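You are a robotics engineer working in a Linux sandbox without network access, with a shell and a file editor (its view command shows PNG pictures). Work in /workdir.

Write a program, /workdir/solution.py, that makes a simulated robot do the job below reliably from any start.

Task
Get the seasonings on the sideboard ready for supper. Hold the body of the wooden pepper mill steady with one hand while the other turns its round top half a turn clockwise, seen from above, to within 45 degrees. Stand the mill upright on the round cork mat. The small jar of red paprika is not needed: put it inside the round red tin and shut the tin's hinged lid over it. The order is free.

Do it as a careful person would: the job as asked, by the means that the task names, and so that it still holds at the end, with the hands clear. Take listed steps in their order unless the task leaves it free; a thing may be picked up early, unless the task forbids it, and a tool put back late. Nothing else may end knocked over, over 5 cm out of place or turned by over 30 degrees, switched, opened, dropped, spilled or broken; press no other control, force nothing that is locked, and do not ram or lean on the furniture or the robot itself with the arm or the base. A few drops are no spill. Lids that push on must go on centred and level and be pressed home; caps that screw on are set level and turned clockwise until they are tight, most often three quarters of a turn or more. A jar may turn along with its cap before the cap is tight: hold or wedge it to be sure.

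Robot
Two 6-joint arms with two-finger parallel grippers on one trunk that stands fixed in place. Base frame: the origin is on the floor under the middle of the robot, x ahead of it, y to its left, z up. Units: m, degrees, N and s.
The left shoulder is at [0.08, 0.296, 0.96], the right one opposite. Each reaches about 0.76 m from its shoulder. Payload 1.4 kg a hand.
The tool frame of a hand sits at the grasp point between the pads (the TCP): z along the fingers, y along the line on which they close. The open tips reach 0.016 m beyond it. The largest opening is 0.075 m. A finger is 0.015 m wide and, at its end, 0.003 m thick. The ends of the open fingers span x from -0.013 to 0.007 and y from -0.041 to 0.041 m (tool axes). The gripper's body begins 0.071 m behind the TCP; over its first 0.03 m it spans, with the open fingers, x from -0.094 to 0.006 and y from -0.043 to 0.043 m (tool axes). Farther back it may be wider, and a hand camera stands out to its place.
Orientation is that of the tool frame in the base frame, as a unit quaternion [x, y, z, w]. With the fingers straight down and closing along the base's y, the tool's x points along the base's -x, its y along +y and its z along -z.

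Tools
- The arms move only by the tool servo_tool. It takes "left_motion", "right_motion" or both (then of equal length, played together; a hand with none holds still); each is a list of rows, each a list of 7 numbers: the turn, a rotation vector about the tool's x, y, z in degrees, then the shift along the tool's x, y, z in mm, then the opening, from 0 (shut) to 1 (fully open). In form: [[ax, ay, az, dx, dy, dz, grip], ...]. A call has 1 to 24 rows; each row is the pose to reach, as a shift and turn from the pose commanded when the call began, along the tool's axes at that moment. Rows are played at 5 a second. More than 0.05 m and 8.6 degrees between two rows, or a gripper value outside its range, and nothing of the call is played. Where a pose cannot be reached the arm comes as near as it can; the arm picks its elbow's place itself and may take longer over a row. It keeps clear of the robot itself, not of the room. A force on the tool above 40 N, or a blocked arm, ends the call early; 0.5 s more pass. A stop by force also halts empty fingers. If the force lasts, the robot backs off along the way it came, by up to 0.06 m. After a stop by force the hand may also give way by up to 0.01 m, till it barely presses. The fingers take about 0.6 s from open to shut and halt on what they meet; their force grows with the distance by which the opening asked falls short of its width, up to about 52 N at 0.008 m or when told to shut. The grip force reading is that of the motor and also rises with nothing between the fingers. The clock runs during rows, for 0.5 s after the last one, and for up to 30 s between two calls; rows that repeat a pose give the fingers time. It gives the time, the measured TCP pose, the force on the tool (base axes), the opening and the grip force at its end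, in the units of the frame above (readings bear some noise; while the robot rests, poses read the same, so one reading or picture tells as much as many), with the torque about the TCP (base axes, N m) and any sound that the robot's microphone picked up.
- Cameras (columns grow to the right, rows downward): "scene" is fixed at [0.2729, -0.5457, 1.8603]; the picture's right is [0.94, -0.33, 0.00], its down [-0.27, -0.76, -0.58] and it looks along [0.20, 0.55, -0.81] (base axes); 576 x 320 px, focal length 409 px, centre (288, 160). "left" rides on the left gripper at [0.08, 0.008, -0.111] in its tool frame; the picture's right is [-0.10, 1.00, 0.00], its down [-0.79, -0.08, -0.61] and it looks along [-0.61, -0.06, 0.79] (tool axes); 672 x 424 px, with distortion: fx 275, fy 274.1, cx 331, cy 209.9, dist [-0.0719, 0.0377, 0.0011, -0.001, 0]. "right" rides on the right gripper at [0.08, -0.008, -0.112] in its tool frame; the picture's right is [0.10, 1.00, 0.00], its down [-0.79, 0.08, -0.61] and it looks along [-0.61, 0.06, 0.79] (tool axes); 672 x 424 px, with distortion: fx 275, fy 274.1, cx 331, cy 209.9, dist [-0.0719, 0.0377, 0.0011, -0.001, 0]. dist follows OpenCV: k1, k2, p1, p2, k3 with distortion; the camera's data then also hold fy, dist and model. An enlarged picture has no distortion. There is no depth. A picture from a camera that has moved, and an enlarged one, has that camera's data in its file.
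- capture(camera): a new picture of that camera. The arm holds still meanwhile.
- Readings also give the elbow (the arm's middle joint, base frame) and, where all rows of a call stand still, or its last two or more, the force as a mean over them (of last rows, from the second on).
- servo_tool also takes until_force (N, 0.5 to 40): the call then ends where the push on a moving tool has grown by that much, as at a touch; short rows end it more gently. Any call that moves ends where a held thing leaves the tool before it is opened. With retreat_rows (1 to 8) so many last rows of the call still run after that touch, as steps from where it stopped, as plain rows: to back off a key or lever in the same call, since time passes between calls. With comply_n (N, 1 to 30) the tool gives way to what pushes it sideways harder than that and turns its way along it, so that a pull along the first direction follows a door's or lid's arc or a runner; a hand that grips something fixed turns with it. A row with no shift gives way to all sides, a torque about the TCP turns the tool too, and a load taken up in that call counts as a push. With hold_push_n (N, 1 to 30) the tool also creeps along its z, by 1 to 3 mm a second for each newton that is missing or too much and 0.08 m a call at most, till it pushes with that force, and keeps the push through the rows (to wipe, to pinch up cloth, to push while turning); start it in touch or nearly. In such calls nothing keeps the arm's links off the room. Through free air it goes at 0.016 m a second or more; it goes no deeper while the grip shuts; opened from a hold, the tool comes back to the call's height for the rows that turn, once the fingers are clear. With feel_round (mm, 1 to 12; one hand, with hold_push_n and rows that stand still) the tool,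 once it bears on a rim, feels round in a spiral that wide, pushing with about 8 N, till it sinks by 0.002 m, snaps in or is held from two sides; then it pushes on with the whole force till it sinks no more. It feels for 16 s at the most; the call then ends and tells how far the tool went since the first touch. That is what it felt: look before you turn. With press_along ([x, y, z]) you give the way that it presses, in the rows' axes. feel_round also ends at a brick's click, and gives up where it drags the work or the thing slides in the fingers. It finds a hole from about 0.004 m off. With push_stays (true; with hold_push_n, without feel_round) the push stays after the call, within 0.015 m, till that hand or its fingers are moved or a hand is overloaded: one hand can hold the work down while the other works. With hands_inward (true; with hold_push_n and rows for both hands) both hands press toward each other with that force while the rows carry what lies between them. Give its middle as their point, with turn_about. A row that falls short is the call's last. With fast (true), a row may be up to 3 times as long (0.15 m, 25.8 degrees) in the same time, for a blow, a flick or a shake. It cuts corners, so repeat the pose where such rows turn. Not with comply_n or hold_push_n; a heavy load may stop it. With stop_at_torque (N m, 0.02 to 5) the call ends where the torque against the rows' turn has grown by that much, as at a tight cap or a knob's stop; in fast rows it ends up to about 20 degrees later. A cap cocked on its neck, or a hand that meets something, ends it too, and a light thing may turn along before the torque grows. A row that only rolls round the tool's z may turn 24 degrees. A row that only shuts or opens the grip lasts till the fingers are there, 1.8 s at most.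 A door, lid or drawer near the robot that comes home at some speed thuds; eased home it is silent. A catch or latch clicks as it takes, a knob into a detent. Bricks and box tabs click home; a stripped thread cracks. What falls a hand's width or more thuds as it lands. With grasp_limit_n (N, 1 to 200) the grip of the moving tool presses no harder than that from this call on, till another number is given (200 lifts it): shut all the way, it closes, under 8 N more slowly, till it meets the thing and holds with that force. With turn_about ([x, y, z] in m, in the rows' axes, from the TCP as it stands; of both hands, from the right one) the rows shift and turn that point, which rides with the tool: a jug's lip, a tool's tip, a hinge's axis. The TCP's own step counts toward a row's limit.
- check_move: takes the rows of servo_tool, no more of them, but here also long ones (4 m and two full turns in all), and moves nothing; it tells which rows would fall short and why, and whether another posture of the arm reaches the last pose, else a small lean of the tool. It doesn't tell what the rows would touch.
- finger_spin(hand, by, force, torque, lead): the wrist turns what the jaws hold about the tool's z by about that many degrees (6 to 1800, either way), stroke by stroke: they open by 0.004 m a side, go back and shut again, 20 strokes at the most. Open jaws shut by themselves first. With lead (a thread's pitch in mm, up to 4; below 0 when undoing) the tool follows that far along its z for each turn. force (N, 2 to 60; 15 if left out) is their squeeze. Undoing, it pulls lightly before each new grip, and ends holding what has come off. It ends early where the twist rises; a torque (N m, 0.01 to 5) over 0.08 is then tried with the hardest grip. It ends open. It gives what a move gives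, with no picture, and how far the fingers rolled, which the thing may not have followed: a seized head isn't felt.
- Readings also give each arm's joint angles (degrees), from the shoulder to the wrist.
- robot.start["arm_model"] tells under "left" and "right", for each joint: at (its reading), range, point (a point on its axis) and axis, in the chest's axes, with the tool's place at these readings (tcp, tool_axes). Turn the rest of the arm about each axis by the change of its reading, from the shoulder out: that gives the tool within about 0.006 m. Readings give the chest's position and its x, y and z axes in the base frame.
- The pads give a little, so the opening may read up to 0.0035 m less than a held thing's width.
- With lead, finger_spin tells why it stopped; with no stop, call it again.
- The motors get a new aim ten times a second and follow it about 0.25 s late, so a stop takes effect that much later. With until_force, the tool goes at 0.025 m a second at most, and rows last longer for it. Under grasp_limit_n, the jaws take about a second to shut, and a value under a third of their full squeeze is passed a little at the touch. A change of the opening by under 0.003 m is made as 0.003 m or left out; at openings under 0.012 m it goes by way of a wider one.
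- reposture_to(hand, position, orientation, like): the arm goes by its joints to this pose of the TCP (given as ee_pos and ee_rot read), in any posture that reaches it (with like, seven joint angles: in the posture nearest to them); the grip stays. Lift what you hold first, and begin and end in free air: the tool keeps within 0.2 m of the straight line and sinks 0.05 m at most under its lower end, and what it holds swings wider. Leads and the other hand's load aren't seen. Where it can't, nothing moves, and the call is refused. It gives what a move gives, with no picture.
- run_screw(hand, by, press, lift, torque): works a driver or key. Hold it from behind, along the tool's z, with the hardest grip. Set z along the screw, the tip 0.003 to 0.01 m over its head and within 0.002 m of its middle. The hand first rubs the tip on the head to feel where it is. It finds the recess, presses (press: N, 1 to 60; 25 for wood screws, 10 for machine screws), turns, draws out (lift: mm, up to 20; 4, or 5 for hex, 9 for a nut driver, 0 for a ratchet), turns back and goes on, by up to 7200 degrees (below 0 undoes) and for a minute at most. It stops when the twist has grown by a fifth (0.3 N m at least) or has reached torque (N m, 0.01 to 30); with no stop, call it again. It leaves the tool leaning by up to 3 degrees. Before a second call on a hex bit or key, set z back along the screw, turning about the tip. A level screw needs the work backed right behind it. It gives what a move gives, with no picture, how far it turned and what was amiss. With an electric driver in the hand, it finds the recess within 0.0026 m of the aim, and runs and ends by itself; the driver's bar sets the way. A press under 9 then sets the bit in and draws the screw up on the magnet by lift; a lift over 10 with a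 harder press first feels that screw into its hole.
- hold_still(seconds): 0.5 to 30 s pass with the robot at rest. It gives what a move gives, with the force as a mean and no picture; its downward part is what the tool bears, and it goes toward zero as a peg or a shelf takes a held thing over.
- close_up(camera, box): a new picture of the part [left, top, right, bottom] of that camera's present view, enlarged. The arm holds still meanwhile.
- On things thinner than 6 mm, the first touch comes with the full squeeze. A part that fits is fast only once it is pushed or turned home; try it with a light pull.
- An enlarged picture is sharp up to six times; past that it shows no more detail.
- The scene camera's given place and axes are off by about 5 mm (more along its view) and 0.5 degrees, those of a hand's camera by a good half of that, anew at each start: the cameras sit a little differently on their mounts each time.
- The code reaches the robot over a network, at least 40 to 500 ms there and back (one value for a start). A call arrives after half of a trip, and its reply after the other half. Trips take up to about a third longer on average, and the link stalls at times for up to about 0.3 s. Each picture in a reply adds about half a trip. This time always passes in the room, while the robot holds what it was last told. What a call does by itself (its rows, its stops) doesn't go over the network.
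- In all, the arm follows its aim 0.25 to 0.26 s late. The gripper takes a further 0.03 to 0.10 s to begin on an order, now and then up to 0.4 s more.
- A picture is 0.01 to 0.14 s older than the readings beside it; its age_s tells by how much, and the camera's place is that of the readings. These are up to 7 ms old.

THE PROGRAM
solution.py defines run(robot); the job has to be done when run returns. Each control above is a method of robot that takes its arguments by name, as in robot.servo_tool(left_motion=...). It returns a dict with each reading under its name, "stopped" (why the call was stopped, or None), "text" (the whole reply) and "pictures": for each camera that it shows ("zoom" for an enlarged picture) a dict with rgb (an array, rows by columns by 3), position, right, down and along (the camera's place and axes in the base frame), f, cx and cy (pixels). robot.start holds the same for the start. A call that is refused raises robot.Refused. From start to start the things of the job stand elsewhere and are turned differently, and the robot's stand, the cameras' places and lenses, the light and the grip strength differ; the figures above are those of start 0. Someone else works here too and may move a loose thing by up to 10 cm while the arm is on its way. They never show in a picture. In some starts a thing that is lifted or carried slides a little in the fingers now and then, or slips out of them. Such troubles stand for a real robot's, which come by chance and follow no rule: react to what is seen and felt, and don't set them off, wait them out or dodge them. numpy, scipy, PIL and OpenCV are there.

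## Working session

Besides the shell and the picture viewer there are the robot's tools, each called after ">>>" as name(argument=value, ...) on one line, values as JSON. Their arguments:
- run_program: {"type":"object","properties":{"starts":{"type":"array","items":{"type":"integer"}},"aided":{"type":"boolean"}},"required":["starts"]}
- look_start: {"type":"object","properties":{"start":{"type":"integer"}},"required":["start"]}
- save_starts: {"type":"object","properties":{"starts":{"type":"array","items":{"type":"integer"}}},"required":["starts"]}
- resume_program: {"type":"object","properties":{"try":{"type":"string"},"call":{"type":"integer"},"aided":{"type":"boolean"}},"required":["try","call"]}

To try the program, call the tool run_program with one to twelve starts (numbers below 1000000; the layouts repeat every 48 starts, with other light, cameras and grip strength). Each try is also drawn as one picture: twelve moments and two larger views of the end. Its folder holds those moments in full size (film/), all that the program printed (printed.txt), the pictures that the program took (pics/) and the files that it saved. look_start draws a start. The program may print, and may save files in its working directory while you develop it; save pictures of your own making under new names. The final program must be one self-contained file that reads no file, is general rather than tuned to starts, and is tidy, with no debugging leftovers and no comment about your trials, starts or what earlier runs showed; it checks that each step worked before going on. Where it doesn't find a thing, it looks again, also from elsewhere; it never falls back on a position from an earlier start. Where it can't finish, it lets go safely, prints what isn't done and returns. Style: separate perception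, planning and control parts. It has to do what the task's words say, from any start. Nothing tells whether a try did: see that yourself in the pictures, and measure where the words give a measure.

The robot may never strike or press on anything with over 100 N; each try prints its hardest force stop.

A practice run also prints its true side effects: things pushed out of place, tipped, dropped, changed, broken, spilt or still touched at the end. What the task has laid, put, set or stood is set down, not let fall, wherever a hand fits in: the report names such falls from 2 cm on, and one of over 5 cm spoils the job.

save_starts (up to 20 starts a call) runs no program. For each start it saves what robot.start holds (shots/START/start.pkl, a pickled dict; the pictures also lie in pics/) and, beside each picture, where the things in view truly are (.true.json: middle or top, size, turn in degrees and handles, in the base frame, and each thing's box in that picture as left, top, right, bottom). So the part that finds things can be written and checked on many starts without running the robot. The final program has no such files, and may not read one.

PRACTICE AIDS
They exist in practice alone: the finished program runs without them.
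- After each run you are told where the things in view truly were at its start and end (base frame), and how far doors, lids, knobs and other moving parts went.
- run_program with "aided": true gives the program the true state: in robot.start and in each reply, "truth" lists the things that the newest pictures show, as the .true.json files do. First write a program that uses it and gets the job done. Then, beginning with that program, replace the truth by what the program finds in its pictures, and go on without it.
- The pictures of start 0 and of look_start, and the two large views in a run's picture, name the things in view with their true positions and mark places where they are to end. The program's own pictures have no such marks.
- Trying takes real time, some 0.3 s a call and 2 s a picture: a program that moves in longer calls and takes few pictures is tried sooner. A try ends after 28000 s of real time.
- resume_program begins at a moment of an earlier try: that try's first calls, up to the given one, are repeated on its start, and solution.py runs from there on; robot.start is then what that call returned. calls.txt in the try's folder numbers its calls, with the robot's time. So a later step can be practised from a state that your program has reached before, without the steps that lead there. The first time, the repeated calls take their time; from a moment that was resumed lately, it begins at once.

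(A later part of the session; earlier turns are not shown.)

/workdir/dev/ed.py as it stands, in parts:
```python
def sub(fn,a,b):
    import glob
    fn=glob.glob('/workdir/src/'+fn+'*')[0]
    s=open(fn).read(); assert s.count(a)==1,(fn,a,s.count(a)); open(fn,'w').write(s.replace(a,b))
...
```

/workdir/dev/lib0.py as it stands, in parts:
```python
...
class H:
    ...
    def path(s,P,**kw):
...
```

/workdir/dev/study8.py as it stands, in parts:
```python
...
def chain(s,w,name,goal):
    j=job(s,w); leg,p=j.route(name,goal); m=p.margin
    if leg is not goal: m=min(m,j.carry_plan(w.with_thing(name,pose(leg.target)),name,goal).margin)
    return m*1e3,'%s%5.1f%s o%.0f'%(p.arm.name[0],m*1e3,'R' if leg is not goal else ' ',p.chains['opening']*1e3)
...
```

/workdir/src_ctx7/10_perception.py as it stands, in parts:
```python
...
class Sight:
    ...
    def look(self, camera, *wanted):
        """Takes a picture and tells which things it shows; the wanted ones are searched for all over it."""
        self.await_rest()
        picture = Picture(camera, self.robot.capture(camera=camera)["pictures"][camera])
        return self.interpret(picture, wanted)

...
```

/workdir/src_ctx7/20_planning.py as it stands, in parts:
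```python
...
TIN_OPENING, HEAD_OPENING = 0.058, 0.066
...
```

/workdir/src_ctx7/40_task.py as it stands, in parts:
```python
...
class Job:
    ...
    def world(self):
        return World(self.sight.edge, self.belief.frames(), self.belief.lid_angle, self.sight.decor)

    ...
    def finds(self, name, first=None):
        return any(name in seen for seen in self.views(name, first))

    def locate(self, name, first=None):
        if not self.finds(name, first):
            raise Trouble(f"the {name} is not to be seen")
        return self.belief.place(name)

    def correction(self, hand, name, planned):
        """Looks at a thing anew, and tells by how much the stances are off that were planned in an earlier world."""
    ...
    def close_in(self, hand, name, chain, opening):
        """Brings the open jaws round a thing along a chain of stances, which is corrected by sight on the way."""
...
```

```bash
cd /workdir && sed -n 341,680p src/10_perception.py
```

```text
        """Per thing, the part of its contour that is in view, and that part's share.

        A part is given by points, normals, colours, and how telling the points are: little against their own colour.
        """
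        picture, camera, frames = self.picture, belief.camera(self.picture, state), belief.frames(state)
        distance = {name: np.linalg.norm(middle(name, frame) - camera[:3, 3]) for name, frame in frames.items()}
        masks = {name: picture.stencil(camera, apply(frame, SHAPES[name].slices)) for name, frame in frames.items()}
        covered, parts, shares = np.zeros(picture.size[::-1], np.uint8), {}, {}
        for name in sorted(frames, key=lambda each: distance[each] + (each == "mat")):
            if name in names:
                points, normals, colours = SHAPES[name].contour(picture, camera, frames[name])
                pixels = picture.project(camera, points)
                beside = {other: sample(mask, pixels + 2.5 * normals) > 0 for other, mask in masks.items()}
                hidden = covered | self.screen(distance[name])
                keep = ~beside[name] & picture.inside(pixels, border) & (apply(inverse(camera), points)[:, 2] > 0.02)
                keep &= sample(hidden, pixels + 2 * normals) + sample(hidden, pixels - 2 * normals) == 0
                telling = np.where(np.any([beside[other] & (colours == COLOUR[other]) for other in masks], 0), 0.25, 1)
                if keep.sum() >= 6:
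                    parts[name] = points[keep], normals[keep], colours[keep], telling[keep]
                    shares[name] = keep.sum() / (~beside[name]).sum()
            covered |= masks[name]
        return parts, shares

    def flow(self, belief, state, parts, root):
        """The contour points' pixels, and how they move with each column of the covariance's root."""
        states = state + np.r_[np.zeros((1, len(state))), 1e-3 * root.T]
        cameras, frames = belief.camera(self.picture, states), belief.frames(states)
        pixels = np.concatenate([self.picture.project(inverse(frames[name]) @ cameras,
                                                      apply(inverse(frames[name][0]), points))
                                 for name, (points, *_) in parts.items()], 1)
        return pixels[0], np.moveaxis(pixels[1:] - pixels[0], 0, -1) / 1e-3

    def align(self, belief, names, root):
        """A rough match by colours alone, for when the belief is many pixels off."""
        parts, _ = self.contours(belief, belief.mean, names, -30)
        if not parts:
            return np.zeros(root.shape[1])
        pixels, flow = self.flow(belief, belief.mean, parts, root)
        _, normals, colours, _ = (np.concatenate(column) for column in zip(*parts.values()))
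        weights = np.concatenate([np.full(len(points), len(points) ** -0.5) for points, *_ in parts.values()])
        _, sizes, axes = np.linalg.svd(flow.reshape(-1, root.shape[1]) / np.sqrt(len(pixels)), full_matrices=False)
        axes = axes[:8][sizes[:8] > 1.0]
        if sizes[0] < 2.5:
            return np.zeros(root.shape[1])
        flow, reach = flow @ axes.T, np.clip(sizes[0] / 4, 3, 6)
        maps = cv2.GaussianBlur(self.picture.colours, (0, 0), reach / 2)

        def judge(rows):
            moved = pixels + np.einsum("pak,nk->npa", flow, rows)
            match = contrast(maps, moved, normals, colours, reach) * self.picture.inside(moved, reach + 2)
            score = match @ weights / weights.sum() - 0.008 * (rows ** 2).sum(1)
            return score, score

        seeds = np.random.default_rng(0).normal(0, 1.3, (int(min(8 * sizes[0] ** 2, 3000)), len(axes)))
        bound = np.full(len(axes), 3.5)
        return search(judge, -bound, bound, first=1, rounds=16, brood=100, seeds=[seeds, 0 * bound])[0] @ axes

    def fit(self, belief, names, rough=True):
        """The belief's update by the contours of these things."""
        values, vectors = np.linalg.eigh(belief.covariance)
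        root = (vectors * np.sqrt(np.maximum(values, 0)))[:, values > 1e-13]
        steps = self.align(belief, names, root) if rough else np.zeros(root.shape[1])
        for reach in (8, 5, 3, 2, 2):
            state = belief.mean + root @ steps
            parts, shares = self.contours(belief, state, names, reach + 4)
            if not parts:
                return Fit(belief, 0.0, {}, {})
            points, normals, colours, telling = (np.concatenate(column) for column in zip(*parts.values()))
            pixels, flow = self.flow(belief, state, parts, root)
            edges, clear = find_edges(self.picture, pixels, normals, colours, reach)
            slopes = np.einsum("pak,pa->pk", flow, normals)
            gaps = ((edges - pixels) * normals).sum(1) + slopes @ steps
            scale = self.picture.focal[0] / np.linalg.norm(points - belief.camera(self.picture, state)[:3, 3], axis=1)
            noise = np.hypot(0.6, 0.0005 * scale)
            for _ in range(4):
                misses = (gaps - slopes @ steps) / np.maximum(noise, reach / 3)
                weights = clear / (1 + misses ** 2) ** 2 / (2 * noise) ** 2
                information = slopes.T @ (weights[:, None] * slopes) + np.eye(len(steps))
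                steps = np.linalg.solve(information, slopes.T @ (weights * gaps))
        coloured = contrast(self.picture.colours, pixels, normals, colours, np.maximum(2.5, 0.003 * scale)[:, None])
        borne = (clear * (abs(gaps - slopes @ steps) < 1.3 * noise) + coloured) / 2
        owners = np.repeat(list(parts), [len(part[0]) for part in parts.values()])
        after = belief.copy()
        after.mean, after.covariance = belief.mean + root @ steps, root @ np.linalg.solve(information, root.T)
        quality = {name: np.average(borne, weights=telling * (owners == name)) for name in parts}
        return Fit(after, steps @ steps, quality, shares)

    def places(self, belief, name, others, tiles, may_lie):
        """The likeliest poses of a thing that rests on one of the tiles, judged by the colours that others leave."""
        picture, camera, frames = self.picture, belief.camera(self.picture), belief.frames()
        taken = picture.stencil(camera, bodies_of({other: frames[other] for other in others}))
        free = picture.colours * (1 - cv2.dilate(taken, np.ones((3, 3), np.uint8)))[..., None]
        blurred = {reach: cv2.GaussianBlur(free, (0, 0), reach / 2) for reach in (2, 4, 8)}
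        grid = np.stack(np.meshgrid(*[np.arange(-5.5, 6) * TILE / 12] * 2, [0.0]), -1).reshape(-1, 3)

        def scores(part, frame):
            scale = picture.focal[0] / np.linalg.norm(frame[:3, 3] - camera[:3, 3])
            reach = min(blurred, key=lambda each: abs(each - 0.005 * scale))
            points, normals, colours = SHAPES[part].contour(picture, camera, frame, 0.2 * RADIUS[part] * scale)
            pixels = picture.project(camera, points + grid[:, None])
            match = contrast(blurred[reach], pixels, normals, colours, reach) * picture.inside(pixels, reach + 2)
            return match.sum(1) / max(len(points), 1)

        probes = tiles[:, None] + np.concatenate([grid + share * HEIGHT[name] * UP for share in (0.2, 0.5, 0.8)])
        tiles = tiles[(sample(blurred[2], picture.project(camera, probes))[..., COLOUR[name]].max(1) > 0.3)
                      & (np.linalg.norm(tiles - camera[:3, 3], axis=1) > RADIUS[name] + 0.05)]
        attitudes = [np.eye(4), *lying_pose(name, np.zeros(3), np.arange(12 * may_lie) * 30 * DEG)]
        tried = np.array([shifted(attitude, tile) for attitude in attitudes for tile in tiles]).reshape(-1, 4, 4)
        merit, found = np.array([scores(name, frame) for frame in tried]), []
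        while merit.max(initial=0) > 0.12 and len(found) < 4 + may_lie:
            best, shift = np.unravel_index(merit.argmax(), merit.shape)
            found.append((merit.max(), shifted(tried[best], grid[shift])))
            gaps = np.linalg.norm(middle(name, tried)[:, None] + grid - middle(name, found[-1][1]), axis=-1)
            merit[(gaps < RADIUS[name]) & (tried[:, None, :3, 2] @ tried[best, :3, 2] > 0.7)] = 0
        if name == "tin":
            azimuths, bodies, found = np.arange(36) * 10 * DEG, found, []
            for _, body in bodies:
                lids = lid_frame(pose(body[:3, 3], spin(2, azimuths)), belief.lid_angle)
                merit = scores("tin", body) + 0.7 * np.array([scores("lid", lid) for lid in lids])
                for _ in range(3):
                    way, shift = np.unravel_index(merit.argmax(), merit.shape)
                    found.append((merit.max(), pose(body[:3, 3] + grid[shift], spin(2, azimuths[way]))))
                    merit[np.cos(azimuths - azimuths[way]) > 0.8] = -1
        return [frame for _, frame in sorted(found, key=lambda each: -each[0])[:5]]

    def lid_angles(self, belief):
        """The lid's opening angles, the likeliest first."""
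        picture, camera, angles = self.picture, belief.camera(self.picture), np.arange(0, 106, 5) * DEG
        maps, merit = cv2.GaussianBlur(picture.colours, (0, 0), 1.5), []
        for lid in lid_frame(belief.frames()["tin"], angles):
            points, normals, colours = SHAPES["lid"].contour(picture, camera, lid)
            merit.append(contrast(maps, picture.project(camera, points), normals, colours, 3).mean())
        return angles[np.argsort(merit)[::-1]]

    def wood_in_tin(self, belief):
        """The wood-coloured area, in square metres, that shows through the tin's mouth."""
        picture, camera, frames = self.picture, belief.camera(self.picture), belief.frames()
        mouth = apply(frames["tin"], (RADIUS["tin"] - 0.008) * heading(np.arange(24) * np.pi / 12) + HEIGHT["tin"] * UP)
        distance = np.linalg.norm(mouth.mean(0) - camera[:3, 3])
        if camera[2, 3] < mouth[0, 2] + 0.02:
            return 0.0
        others = [apply(frames[name], SHAPES[name].slices.reshape(-1, 3)) for name in {"lid", "mill"} & set(frames)]
        hidden = self.screen(distance) | picture.stencil(camera, [*others, apply(frames["lid"], KNOB + 0.02 * BALL)])
        wood = cv2.erode(picture.colours[..., WOOD], np.ones((2, 2), np.uint8))
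        return wood[picture.stencil(camera, [mouth]) > hidden].sum() * (distance / picture.focal[0]) ** 2

    def backdrop(self, belief):
        """The picture's shades, and a mask of where neither the robot nor a thing of the job is in the way."""
        hidden = self.screen(np.inf) | self.picture.stencil(belief.camera(self.picture), bodies_of(belief.frames()))
        free = cv2.erode(np.pad(1 - hidden[8:-8, 8:-8], 8), np.ones((7, 7), np.uint8))
        return np.log(cv2.GaussianBlur(self.picture.rgb[..., 2], (0, 0), 1.0) + 20), free

    def edge_merit(self, belief, edges):
        """How clearly the picture shows the upper and the lower border of the sideboard's apron at these edges."""
        picture, camera, (shade, free) = self.picture, belief.camera(self.picture), self.backdrop(belief)
        merit, along = 0.0, np.arange(-0.45, 0.6, 0.015)
        for drop, step in ((0.0, 0.05), (APRON, 0.2)):
            lines = picture.project(camera, Edge(edges[:, :1], edges[:, 1:]).points(along) - drop * UP)
            normals = unit(np.gradient(lines, axis=1))[..., ::-1] * [1, -1]
            change = abs(sample(shade, lines + 1.5 * normals) - sample(shade, lines - 1.5 * normals))
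            shown = sample(free, lines) * ((drop == 0) | (edges[:, :1] > camera[0, 3] + 0.03))
            merit += (np.tanh(change / step) * shown).sum(1) / (shown.sum(1) + 10)
        return merit

    def decor_merit(self, belief, frames):
        """How clearly the picture shows the wire carrier's dark base for these frames of the decorations."""
        camera, (shade, free) = belief.camera(self.picture), self.backdrop(belief)
        rays = heading(np.arange(60) * 6 * DEG)
        border = rays / abs(rays / CARRIER[1]).max(1, keepdims=True)
        inner, outer = (self.picture.project(camera, apply(frames, border * size)) for size in (0.92, 1.08))
        shown = sample(free, inner) * sample(free, outer)
        return (np.tanh(sample(shade, outer) - sample(shade, inner)) * shown).mean(1)


class Sight:
    """Takes pictures and keeps the belief up to date with them."""

    def __init__(self, robot, belief):
        self.robot, self.belief, self.edge = robot, belief, None
        self.scene = Picture("scene", robot.start["pictures"]["scene"])
        fronts, facings = np.meshgrid(np.arange(0.3, 0.65, 0.002), np.arange(-6, 6.1, 0.5) * DEG)
        self.edges = np.c_[fronts.ravel(), facings.ravel()]
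        self.edge_merits = {}
        self.decor, self.decor_places, self.decor_merits = None, np.arange(-0.2, 0.55, 0.003), 0.0
        self.lone_view = None  # the direction from which the lid has shown at a new place, until there is a second
        self.absences = Counter()  # thing: how many pictures have been searched for it in vain since it was last seen
        self.empty_places = {"mill": [], "jar": []}  # where the small things have plainly not been since then
        self.may_lie = set()  # the things that may have fallen over
        self.matcher, self.joints = None, np.array(list(belief.joints.values()))  # at the latest picture

    def await_rest(self):
        """The soft arms swing on for a while after a long move, by more than their readings tell."""
        for allowed in (10 * DEG, 0.15 * DEG, 0.15 * DEG, 0.15 * DEG):
            before, self.joints = self.joints, np.array(list(self.belief.joints.values()))
            if abs(self.joints - before).max() < allowed:
                break
            self.belief.note(self.robot.hold_still(seconds=0.5))

    def look(self, camera, *wanted):
        """Takes a picture and tells which things it shows; the wanted ones are searched for all over it."""
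        self.await_rest()
        picture = Picture(camera, self.robot.capture(camera=camera)["pictures"][camera])
        return self.interpret(picture, wanted)

    def look_closely(self, point, *wanted):
        """The same with the scene camera's enlarged picture of what lies round a point."""
        self.await_rest()
        scale = self.scene.focal[0] / np.linalg.norm(point - self.scene.given[:3, 3])
        half = np.minimum(0.18 * scale / self.scene.size[1], 0.5) * self.scene.size
        centre = np.clip(self.scene.project(self.scene.given, point[None])[0], half, self.scene.size - half)
        reply = self.robot.close_up(camera="scene", box=np.r_[centre - half, centre + half].tolist())
        return self.interpret(Picture("scene", reply["pictures"]["zoom"]), wanted)

    def interpret(self, picture, wanted):
        """Updates the belief by a picture, searches it for what is wanted or missing, and tells what it shows."""
        belief, old_lid = self.belief, self.belief.frames().get("lid", np.eye(4))
        self.matcher = Matcher(picture, belief, self.edge)
        fit = self._track()
        seen, missing = {name for name in fit.visible if self._trusts(fit, name, KNOWN)}, fit.missing()
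        if seen:
            belief.adopt((fit if len(seen) == len(fit.visible) else self.matcher.fit(belief, seen)).belief)
        if "tin" in seen and "lid" not in seen and "lid" in (*missing, *wanted):
            seen |= self._find_lid()
        if {"tin", "lid"} & missing - seen:
            seen -= {"tin", "lid"}
        for name in THINGS:
            parts = {"tin", "lid"} if name == "tin" else {name}
            if belief.holder(name):
                seen |= self._find_held(name) if belief.holder(name) == picture.camera and name not in seen else set()
            elif parts & {*missing, *wanted} and not parts & seen:
                if name in self.empty_places and fit.lacks(name):
                    self.empty_places[name].append(belief.place(name))
                others = set(belief.frames()) - missing - parts | seen
                seen |= self._find(name, parts, others, fit.quality[name] if name in missing else 0.0)
                self.absences[name] += 1
        for name in seen:
            del self.absences[name]
            if name in self.empty_places and fit.shows(name, DOUBTED):
                self.empty_places[name].clear()
        if "lid" in seen:
            self._weigh_lid(old_lid)
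        return seen if self.lone_view is None else seen - {"tin", "lid"}

    def _weigh_lid(self, old):
        """An open lid's outline fits two ways round, so a new place counts once it has shown from another side."""
        now = self.belief.place("lid")
        view = unit(now - self.belief.camera(self.matcher.picture)[:3, 3])
        if np.linalg.norm(now - old[:3, 3]) > 0.02 and self.belief.lid_angle > 45 * DEG:
            self.lone_view = view
        elif self.lone_view is not None and view @ self.lone_view < np.cos(20 * DEG):
            self.lone_view = None

    def _track(self):
        """Matches all things at their known places; if several fail, the hand may be farther off than thought."""
        belief, camera = self.belief, self.matcher.picture.camera
        for name in belief.anchors:
            belief.loosen(name, Belief.HELD if belief.holder(name) else spreads([0.4, 0.4, 0], 0))
        fit = self.matcher.fit(belief, belief.frames())
        if len(fit.missing()) > 1 and camera != "scene":
            doubter = belief.copy()
            doubter.loosen(camera + " sway", 5 * Belief.SWAY)
            second = self.matcher.fit(doubter, belief.frames())
            if len(second.seen()) > len(fit.seen()) + 1:
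                belief.adopt(doubter)
                return second
        return fit

    def _trusts(self, fit, name, demand):
        doubted = any(np.linalg.norm(fit.belief.place(name) - spot) < 0.025 for spot in self.empty_places.get(name, ()))
        return fit.shows(name, DOUBTED if doubted else demand)

    def _adopt_best(self, fits, names, demand=NEW):
        fits = [fit for fit in fits if all(self._trusts(fit, name, demand) for name in names)]
        if not fits:
            return set()
        self.belief.adopt(max(fits, key=lambda fit: sum((fit.quality[name] - 0.4) * fit.visible[name]
                                                        for name in names)).belief)
        return names

    def _tiles(self, name):
        """Where to search for a thing: near its last place, and the longer it has been away, the farther from it."""
        tiles = np.array([(x, y, TOP) for x in np.arange(0.33, 0.85, TILE) for y in np.arange(-0.6, 0.7, TILE)])
        frames = self.belief.frames()
        if self.edge is not None:
            tiles = tiles[abs(self.edge.depth(tiles) - 0.15) < 0.19]
        if name in frames:
            tiles = tiles[np.linalg.norm(tiles - frames[name][:3, 3], axis=1) < 0.15 + 0.03 * self.absences[name]]
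        if name in ("mill", "jar") and "mat" in frames:
            tiles[np.linalg.norm(tiles - frames["mat"][:3, 3], axis=1) < RADIUS["mat"] - 0.02, 2] += HEIGHT["mat"]
        return tiles

    def _find(self, name, parts, others, old_quality):
        """Searches the picture for a thing. Another place than its old one has to fit clearly better."""
        fits, old = [], self.belief.frames().get(name, np.eye(4))
        for frame in self.matcher.places(self.belief, name, others, self._tiles(name), name in self.may_lie):
            trial = self.belief.copy()
            trial.set_resting(name, frame)
            fit = self.matcher.fit(trial, parts, rough=False)
            way = np.linalg.norm(fit.belief.place(name) - old[:3, 3])
            if way < 0.03 or fit.quality.get(name, 0) > old_quality + 0.25:
                fits.append(fit)
        return self._adopt_best(fits, parts)

    def _find_held(self, name):
        fits = []
        for way in np.arange(0, 0.5 * HEIGHT[name], 0.012):
            trial = self.belief.copy()
            trial.set_slid(name, way)
            fits.append(self.matcher.fit(trial, {name}))
        return self._adopt_best([fit for fit in fits if fit.belief.place(name)[2] > TOP - 0.006], {name}, KNOWN)

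    def _find_lid(self):
        fits = []
        for angle in self.matcher.lid_angles(self.belief)[:3]:
            trial = self.belief.copy()
            trial.set_lid(angle, 5 * DEG)
            fits.append(self.matcher.fit(trial, {"lid"}, rough=False))
        return self._adopt_best(fits, {"lid"})

    def weigh_sideboard(self):
        """Lets the latest picture have a say in where the sideboard's front edge and its decorations are."""
        camera = self.matcher.picture.camera
        self.edge_merits[camera] = self.matcher.edge_merit(self.belief, self.edges) * (0.5 if camera == "scene" else 1)
        merit = sum(self.edge_merits.values())
        for parent, _ in self.belief.anchors.values():
            merit = merit - (abs(Edge(*self.edges.T).depth(parent[:3, 3]) - 0.15) > 0.15)
        self.edge = Edge(*self.edges[merit.argmax()])
        frames = self.edge.decor_frames(self.decor_places)
        self.decor_merits += self.matcher.decor_merit(self.belief, frames)
        self.decor = frames[self.decor_merits.argmax()]
```

```bash
cd /workdir && python - <<'E'
import sys; sys.path.insert(0,'dev')
from ed import sub
sub('40','''    def correction(self, hand, name, planned):
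        """Looks at a thing anew, and tells by how much the stances are off that were planned in an earlier world."""
        self.locate(name, hand)
''','''    def correction(self, hand, name, planned, may_hide=False):
        """Looks at a thing anew, and tells by how much the stances are off that were planned in an earlier world."""
        if may_hide:
            self.finds(name, hand)
        else:
            self.locate(name, hand)
''')
sub('40','''    def close_in(self, hand, name, chain, opening):
        """Brings the open jaws round a thing along a chain of stances, which is corrected by sight on the way."""
''','''    def close_in(self, hand, name, chain, opening, steadied=False):
        """Brings the open jaws round a thing along a chain of stances, which is corrected by sight on the way.

        A thing that the other hand holds steady may be hidden between the two hands at the last look.
        """
''')
sub('40','''        grasp = chain[1] + self.correction(hand, name, planned)
''','''        grasp = chain[1] + self.correction(hand, name, planned, may_hide=steadied)
''')
sub('40','''reach, HEAD_OPENING)
        while''','''reach, HEAD_OPENING, steadied=True)
        while''')
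E
diff -r src src_ctx7; cat src/30_control.py
```

```text
diff -r src/40_task.py src_ctx7/40_task.py
113c113
<     def correction(self, hand, name, planned, may_hide=False):
---
>     def correction(self, hand, name, planned):
115,118c115
<         if may_hide:
<             self.finds(name, hand)
<         else:
<             self.locate(name, hand)
---
>         self.locate(name, hand)
140,144c137,138
<     def close_in(self, hand, name, chain, opening, steadied=False):
<         """Brings the open jaws round a thing along a chain of stances, which is corrected by sight on the way.
< 
<         A thing that the other hand holds steady may be hidden between the two hands at the last look.
<         """
---
>     def close_in(self, hand, name, chain, opening):
>         """Brings the open jaws round a thing along a chain of stances, which is corrected by sight on the way."""
149c143
<         grasp = chain[1] + self.correction(hand, name, planned, may_hide=steadied)
---
>         grasp = chain[1] + self.correction(hand, name, planned)
358c352
<         begin = self.close_in(turner, "mill", reach, HEAD_OPENING, steadied=True)
---
>         begin = self.close_in(turner, "mill", reach, HEAD_OPENING)
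# ======================================================================================
# Control
# ======================================================================================

BRISK, STEADY, GENTLE = 0.03, 0.02, 0.012  # the tool's shift from row to row
ROW_TURN = 4.5 * DEG  # the most that the tool, or any joint, turns from row to row


class Trouble(Exception):
    """A step has not gone as planned."""


class Hand:
    """Moves one hand to where it is truly meant to be, by what the belief knows of the arm's errors."""

    def __init__(self, robot, arm, belief):
        self.robot, self.arm, self.belief, self.side = robot, arm, belief, arm.name
        self.aim = belief.tools[self.side]  # the pose last commanded
        self.opening = WIDEST  # the opening last commanded
        self.lying = False  # whether what it has last picked up lay on its side
        self.way_out = None  # opening and stances by which it gets clear of what it is near
        self.trim = np.zeros(6)  # by how much the commands must lead for the soft joints to get there
        self.sag = np.zeros(6)  # the part of that which is due to the load last lifted

    @property
    def stance(self):
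        return stance_of(self.belief.tool(self.side))

    @property
    def width(self):
        return self.belief.openings[self.side]

    def _commands(self, stances):
        tools = tool_pose(stances)
        read = inverse(self.belief.error(self.side, self.arm.solve(tools)[0] - self.arm.offsets)) @ tools
        return pose(read[..., :3, 3] + self.trim[:3], turn(self.trim[3:]) @ read[..., :3, :3])

    def _lag(self):
        read = self.belief.tools[self.side]
        return np.r_[self.aim[:3, 3] - read[:3, 3], turn_vector(self.aim[:3, :3] @ read[:3, :3].T)]

    def _play(self, poses, openings):
        for first in range(0, len(poses), 24):
            batch, grips = poses[first:first + 24], openings[first:first + 24]
            steps = inverse(self.aim) @ batch
            rows = np.c_[turn_vector(steps[:, :3, :3]) / DEG, steps[:, :3, 3] * 1000, np.clip(grips / WIDEST, 0, 1)]
            reply = self.robot.servo_tool(**{self.side + "_motion": rows.tolist()})
            self.belief.note(reply)
            self.aim, self.opening = batch[-1], grips[-1]
            if reply["stopped"] or any("out of reach" in key for key in reply):
                self.aim = self.belief.tools[self.side]
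            if reply["stopped"]:
                raise Trouble(f"the {self.side} hand was stopped: {reply['stopped']}")

    def follow(self, chain, pace=GENTLE, openings=None):
        """Goes through these stances, with these openings or the present one."""
        chain = np.array(chain, ndmin=2)
        openings = np.r_[self.opening, np.broadcast_to(self.opening if openings is None else openings, len(chain))]
        chain = np.r_[[self.stance], chain]
        marks = np.linspace(0, len(chain) - 1, 100 * (len(chain) - 1) + 1)
        poses = self._commands(np.column_stack([np.interp(marks, np.arange(len(chain)), column) for column in chain.T]))
        poses = nudge(np.outer(np.maximum(1 - marks, 0), twist(self.aim @ inverse(poses[0])))) @ poses
        steps = twist(inverse(poses[:-1]) @ poses[1:])
        swings = np.c_[np.linalg.norm(steps[:, 3:], axis=1), abs(np.diff(self.arm.solve(poses)[0], axis=0))]
        durations = np.maximum(np.linalg.norm(steps[:, :3], axis=1) / pace, swings.max(1) / ROW_TURN)
        time = np.r_[0, np.cumsum(durations + 1e-6)]
        rows = np.searchsorted(time, np.linspace(0, time[-1], int(time[-1]) + 2)[1:] - 1e-9)
        self._play(poses[rows], np.interp(marks[rows], np.arange(len(chain)), openings))

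    def hurry(self, path):
        """Takes the empty hand along a path that begins where it is."""
        self.trim = np.zeros(6)
        self.follow(path[1:], BRISK)

    def settle(self, stance, within=0.002):
        """Corrects the hand's place in free air until it rests at this stance."""
        for share in (0.9, 0.8, 0.7, 0.7):
            miss = twist(inverse(tool_pose(stance)) @ self.belief.tool(self.side))
            if np.linalg.norm(miss[:3]) < within and np.linalg.norm(miss[3:]) < 2 * DEG:
                return
            self.trim = self.trim + share * (self._lag() - self.trim)
            self.follow(stance)

    def lift(self):
        """Raises a load just clear of what it stands on. About half of the lead this takes is the joints' friction."""
        start, self.trim = self.stance, np.zeros(6)
        self.follow(raised(start, 2))
        self.settle(raised(start), 0.006)
        self.sag = self._lag() / 2

    def lower(self, chain, to_floor):
        """Lowers a load along a chain of stances: to its end, or until the load stands, as is expected there."""
        self.trim = self.sag * (not to_floor)
        self.follow(chain)
        for beyond in (0.003, 0.007, 0.011) if to_floor else ():
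            before = self.stance[2]
            self.follow(chain[-1] - [0, 0, beyond, 0, 0, 0])
            if before - self.stance[2] < 0.0015 and self.stance[2] < chain[-1, 2] + 0.004:
                return

    def grip(self, opening):
        self._play(np.array([self.aim] * 2), np.full(2, opening))

    def back_out(self):
        """Opens the jaws and leaves what the hand is near, by the way it has been given."""
        if self.way_out is not None:
            (opening, chain), self.way_out = self.way_out, None
            if opening > self.opening:
                self.grip(opening)
            self.follow(chain)
            self.trim = np.zeros(6)
```

```bash
cd /workdir && sed -n 1,280p src/20_planning.py
```

```text
# ======================================================================================
# Planning
# ======================================================================================

ROOMY = 0.02  # a margin beyond which more room is worth nothing
GOOD = 0.008  # a margin with which no other way is looked for
TIGHT = 0.002  # a margin that will just do
DECOR_DEPTH = 0.19  # behind this depth stand the decorations, and the hands go there only to reach a thing
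HOLD_HEIGHT = 0.019  # where the mill's body is held
STANCE_SCALE = np.array([1, 1, 1, 0.15, 0.15, 0.08])  # about how far the hand moves with each of a stance's numbers
WARY = 0.13  # from how far off a hand looks whether the thing that it goes for is still in its place
STANDOFF = 0.07  # where a hand halts before a thing, and where it withdraws to
LIFT = np.array([0, 0, 0.01, 0, 0, 0])  # how far a thing is carried above what it stands on
STROKE = 30 * DEG
SHORT = 0.005  # how far short of the mill's axis the hands stay that hold and turn it
TIN_OPENING, HEAD_OPENING = 0.058, 0.066


def _section_distance(radial, height, inner, outer, low, high):
    """Signed distance to a ring of rectangular section."""
    across, along = np.maximum(inner - radial, radial - outer), np.maximum(low - height, height - high)
    return np.hypot(np.maximum(across, 0), np.maximum(along, 0)) + np.minimum(np.maximum(across, along), 0)


def lid_distance(lid, points):
    local = apply(inverse(lid), points)
    disc = _section_distance(np.hypot(local[..., 0], local[..., 1]), local[..., 2], -1, RADIUS["lid"], 0, 0.010)
    return np.minimum(disc, np.linalg.norm(local - KNOB, axis=-1) - 0.012)


def decor_distance(decor, points):
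    local = apply(inverse(decor), points)
    radial = np.linalg.norm((local - VASE_FOOT)[..., :2], axis=-1) - np.interp(local[..., 2], *VASE_OUTLINE.T[::-1])
    nearest = _section_distance(radial, local[..., 2], -1, 0, 0, VASE_OUTLINE[-1, 1])
    for low, high in (CARRIER, RADIO, TWIGS):
        gaps = np.maximum(low - local, local - high)
        nearest = np.minimum(nearest, np.linalg.norm(np.maximum(gaps, 0), axis=-1) + np.minimum(gaps.max(-1), 0))
    return nearest


def ball_distance(points, balls):
    centres, radii = balls
    parts = np.array_split(points, len(points) // 999 + 1)
    return np.concatenate([(cdist(part, centres) - radii).min(1) for part in parts])


@dataclass
class World:
    """What a hand has to keep clear of."""

    edge: Edge
    things: dict  # name: pose of the middle of its foot
    lid_angle: float
    decor: np.ndarray  # the decorations' frame
    back: float = DECOR_DEPTH
    other_arm: tuple = None

    def without(self, *names):
        return replace(self, things={name: frame for name, frame in self.things.items() if name not in names})

    def with_thing(self, name, frame):
        return replace(self, things={**self.things, name: frame})

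    def reaching(self, point):
        """The same world with the back boundary moved far enough to grasp at this point."""
        return replace(self, back=max(self.back, self.edge.depth(point) + 0.045))

    def differs(self, other, by):
        """Whether one of these things is elsewhere in the other world."""
        return any(np.linalg.norm((frame - other.things[name])[:3, 3]) > by for name, frame in self.things.items())

    def support(self, points):
        """Height of what a thing would stand on at these places."""
        height = np.full(np.shape(points)[:-1], TOP)
        for name, rise in (("mat", HEIGHT["mat"]), ("tin", TIN_FLOOR)):
            if name in self.things:
                over = np.linalg.norm(points[..., :2] - self.things[name][:2, 3], axis=-1) < RADIUS[name]
                height = np.where(over, TOP + rise, height)
        return height

    def distance(self, points, floors=True):
        """Distance to the nearest obstacle; without floors, what a thing may be stood on doesn't count."""
        depth = self.edge.depth(points)
        nearest, deep = self.back - depth, depth > DECOR_DEPTH - 2 * ROOMY
        nearest[deep] = np.minimum(nearest[deep], decor_distance(self.decor, points[deep]))
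        if floors:
            nearest = np.minimum(nearest, _section_distance(depth, points[..., 2], 0, 9, 0, TOP))
        for name, frame in self.things.items():
            if name == "lid":
                nearest = np.minimum(nearest, lid_distance(frame, points))
            elif floors or name != "mat":
                local = apply(inverse(frame), points)
                section = np.hypot(local[..., 0], local[..., 1]), local[..., 2]
                inner = RADIUS["tin"] - TIN_WALL if name == "tin" else -1
                nearest = np.minimum(nearest, _section_distance(*section, inner, RADIUS[name], 0, HEIGHT[name]))
                if floors and name == "tin":
                    nearest = np.minimum(nearest, _section_distance(*section, -1, inner, 0, TIN_FLOOR))
        if self.other_arm is not None:
            centres = self.other_arm[0]
            close = np.all((points > centres.min(0) - 0.1) & (points < centres.max(0) + 0.1), -1)
            nearest[close] = np.minimum(nearest[close], ball_distance(points[close], self.other_arm))
        return nearest


def skin(name):
    """Points on the surface of a small thing, in its own frame."""
    ring = RADIUS[name] * heading(np.arange(8) * np.pi / 4)
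    return np.concatenate([ring + level * HEIGHT[name] * UP for level in (0, 0.25, 0.5, 0.75, 1)])


def margins(world, arm, stances, opening):
    """For each stance, the lesser of the arm's clearance and its slack."""
    joints, slack = arm.solve(tool_pose(stances))
    margin, near = slack + 0.003, slack > -0.01
    centres, radii = arm.balls(joints[near], np.broadcast_to(opening, near.shape)[near])
    margin[near] = np.minimum(margin[near], (world.distance(centres) - radii).min(-1))
    return margin


def load_margins(world, name, frames, floors=False):
    """Clearance of a carried thing at these poses."""
    return world.without(name).distance(apply(frames, skin(name)), floors).min(-1)


def worth(*parts):
    """Score of several margins: mostly the least of them, a little their mean."""
    parts = np.minimum(np.stack(np.broadcast_arrays(*parts)), ROOMY)
    return 0.8 * parts.min(0) + 0.2 * parts.mean(0), parts.min(0)


def between(stances, count):
    """count evenly spread stances on each leg of a chain of stances, with its ends."""
    share = np.arange(1, count + 1)[:, None] / count
    filled = stances[..., :-1, None, :] + np.diff(stances, axis=-2)[..., None, :] * share
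    return np.concatenate([stances[..., :1, :], filled.reshape(stances.shape[:-2] + (-1, 6))], -2)


def stances_at(point, azimuth, dip, roll=0.0):
    azimuth, dip, roll = np.broadcast_arrays(azimuth, dip, roll)
    return np.concatenate([np.broadcast_to(point, azimuth.shape + (3,)), np.stack([azimuth, dip, roll], -1)], -1)


def backed_off(stance, way):
    """The stance drawn back along the fingers."""
    out = stance.copy()
    out[..., :3] -= way * tool_pose(stance)[..., :3, 2]
    return out


def straight_in(stance):
    """The chain that leads to a stance along the fingers."""
    return np.stack([backed_off(stance, 0.06), stance], -2)


def approach(grasp, lying=False, rise=0.015):
    """The chain from the halt before a thing to the grasp."""
    if lying:
        return straight_in(grasp)
    halt = grasp.copy()
    halt[..., :3] += rise * UP - STANDOFF * heading(grasp[..., 3])
    return np.stack([halt, grasp], -2)


@dataclass
class Plan:
    arm: Arm
    margin: float
    chains: dict  # name of a move: its stances
    choice: np.ndarray = None  # the parameters that they come from


# ---- Carrying ------------------------------------------------------------------------

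@dataclass
class Goal:
    """Where a thing is to stand: within spread of a point or of another thing's middle, the nearer the better."""

    target: object
    spread: float = 0.0
    pull: float = 0.3  # margin that is worth giving up for each metre nearer to it
    fall: float = 0.0  # how far above the floor it is let go, where the hand does not fit in any deeper
    lying: bool = False  # whether it is laid on its side, as it has been found

    @property
    def thing(self):
        return self.target if isinstance(self.target, str) else None

    @property
    def in_tin(self):
        return self.thing == "tin"

    def point(self, world):
        return world.things[self.thing][:3, 3] if self.thing else self.target


def _put_box(goal):
    """Bounds of: the spot's x and y, azimuth, change of dip and roll, and the way in (x, y, azimuth, dip)."""
    tilts = np.array([25, 100] if goal.lying else [10, 0]) * DEG
    high = np.r_[goal.spread, goal.spread, 85 * DEG, tilts, np.array([0.03, 0.03, 0.4, 0.6]) * goal.in_tin]
    return -high, high


def _resting(name, grip, angles, spot, height):
    """Stances with these angles that put the thing's middle over a spot and its lowest point at a height."""
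    points = apply(tool_pose(np.c_[np.zeros((len(angles), 3)), angles]) @ grip, skin(name))
    return np.c_[spot[:, :2] - points.mean(1)[:, :2], height - points[..., 2].min(1), angles]


def _put_chain(world, name, grip, goal, rows):
    """Stances from above the goal down to where the thing, held as grip tells, rests."""
    ahead, aside, up = np.moveaxis(grip[..., :3, 2] @ LEVEL_TOOL.T, -1, 0)
    dip, roll = (53 * DEG, 0.0) if goal.lying else (-np.arctan2(ahead, np.hypot(aside, up)), np.arctan2(aside, up))
    angles = np.c_[rows[:, 2], dip + rows[:, 3], roll + rows[:, 4]]
    spot = goal.point(world)[:2] + rows[:, :2]
    down = _resting(name, grip, angles, spot, world.support(spot) + goal.fall)
    if not goal.in_tin:
        return np.stack([down + LIFT, down], 1)
    above = _resting(name, grip, angles + np.c_[rows[:, 7:], np.zeros(len(rows))], spot + rows[:, 5:7],
                     TOP + HEIGHT["tin"] + 0.018)
    free = down + np.outer(rows[:, 8], [0, 0, 0, 0, 0.3, 0]) + [0, 0, 0.03, 0, 0, 0]
    return np.stack([above, free, down], 1)


def _judge_put(world, arm, name, grip, goal, rows):
    chain = _put_chain(world, name, grip, goal, rows)
    path = between(chain, 3 if goal.in_tin else 1)
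    frames = tool_pose(path) @ grip[..., None, :, :]
    parts = [load_margins(world, name, frames).min(1)]
    if goal.in_tin:
        parts.append(margins(world.without(name), arm, path, TIN_OPENING).min(1))
    else:
        leaving = between(approach(chain[:, -1], goal.lying), 2)
        parts.append(margins(world.without(name), arm, np.concatenate([path[:, :1], leaving], 1), WIDEST).min(1))
        parts.append(world.edge.depth(frames[:, -1, :3, 3]) - RADIUS[name])
    lean = abs(frames[:, -1, :3, 2]) @ ([0, 0, 0.3] if goal.in_tin else [0, 0.5, 2]) if goal.lying else abs(rows[:, 3])
    cost = goal.pull * np.linalg.norm(rows[:, :2], axis=1) + 0.02 * lean + 0.002 * abs(rows[:, 7:]).sum(1)
    return parts, cost, chain


def raised(stance, by=1.0):
    """The stance that lifts a thing clear; a little back as well, so that it takes no more reach."""
    return stance + by * (LIFT - np.insert(0.003 * heading(stance[..., 3]), [3] * 3, 0, -1))


def _standing_grasps(name, frame, rows):
    azimuth, dip, higher, short = rows[:, :4].T
    points = frame[:3, 3] + (GRIP_HEIGHTS[name][0] + higher[:, None]) * UP - short[:, None] * heading(azimuth)
    return stances_at(points, azimuth, dip)


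def _lying_grasps(name, frame, rows):
    """The jaws shut across the thing's axis; its ends may lie a little aside of their middle, until they do."""
    azimuth, dip, aside, along = rows[:, :4].T
    lengthwise = bearing(frame[:3, 2]) + np.arctan(2 * aside / HEIGHT[name])
    roll = np.arctan(np.tan(azimuth - lengthwise) / np.sin(dip))
    points = middle(name, frame) + 0.003 * UP + along[:, None] * frame[:3, 2]
    return backed_off(stances_at(points, azimuth, dip, roll), 0.004)


def plan_carry(world, arm, name, goal):
    """Chooses a grasp with which the thing can be both picked up and put down at the goal.

    A far thing may be taken higher up and by the fingers' tips, as the flatter hand then reaches farther.
    """
    frame = world.things[name]
    world = world.reaching(middle(name, frame)).reaching(goal.point(world))
    way = frame[:2, 3] - arm.base[:2]
    facing = bearing(way)
    reach = max(np.linalg.norm(way), np.linalg.norm((goal.point(world) - arm.base)[:2]) + 0.11 * goal.in_tin)
    far, shortest = ramp(reach, 0.67, 0.72), 0.013 * ramp(reach, 0.70, 0.76)
    grasps = _lying_grasps if goal.lying else _standing_grasps

    def judge(rows):
        grasp = grasps(name, frame, rows)
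        path = np.concatenate([between(approach(grasp, goal.lying), 3), raised(grasp, 2)[:, None]], 1)
        parts, cost, _ = _judge_put(world, arm, name, seat(inverse(tool_pose(grasp)) @ frame), goal, rows[:, 5:])
        score, margin = worth(margins(world.without(name), arm, path, WIDEST - rows[:, 4:5]).min(1), *parts)
        cost += 0.002 * abs(rows[:, 0] - facing) + 0.001 * abs(rows[:, 0] - rows[:, 7])
        return score - cost - abs(rows[:, 2:5]) @ [0.1, 0.2, 0.25], margin
```

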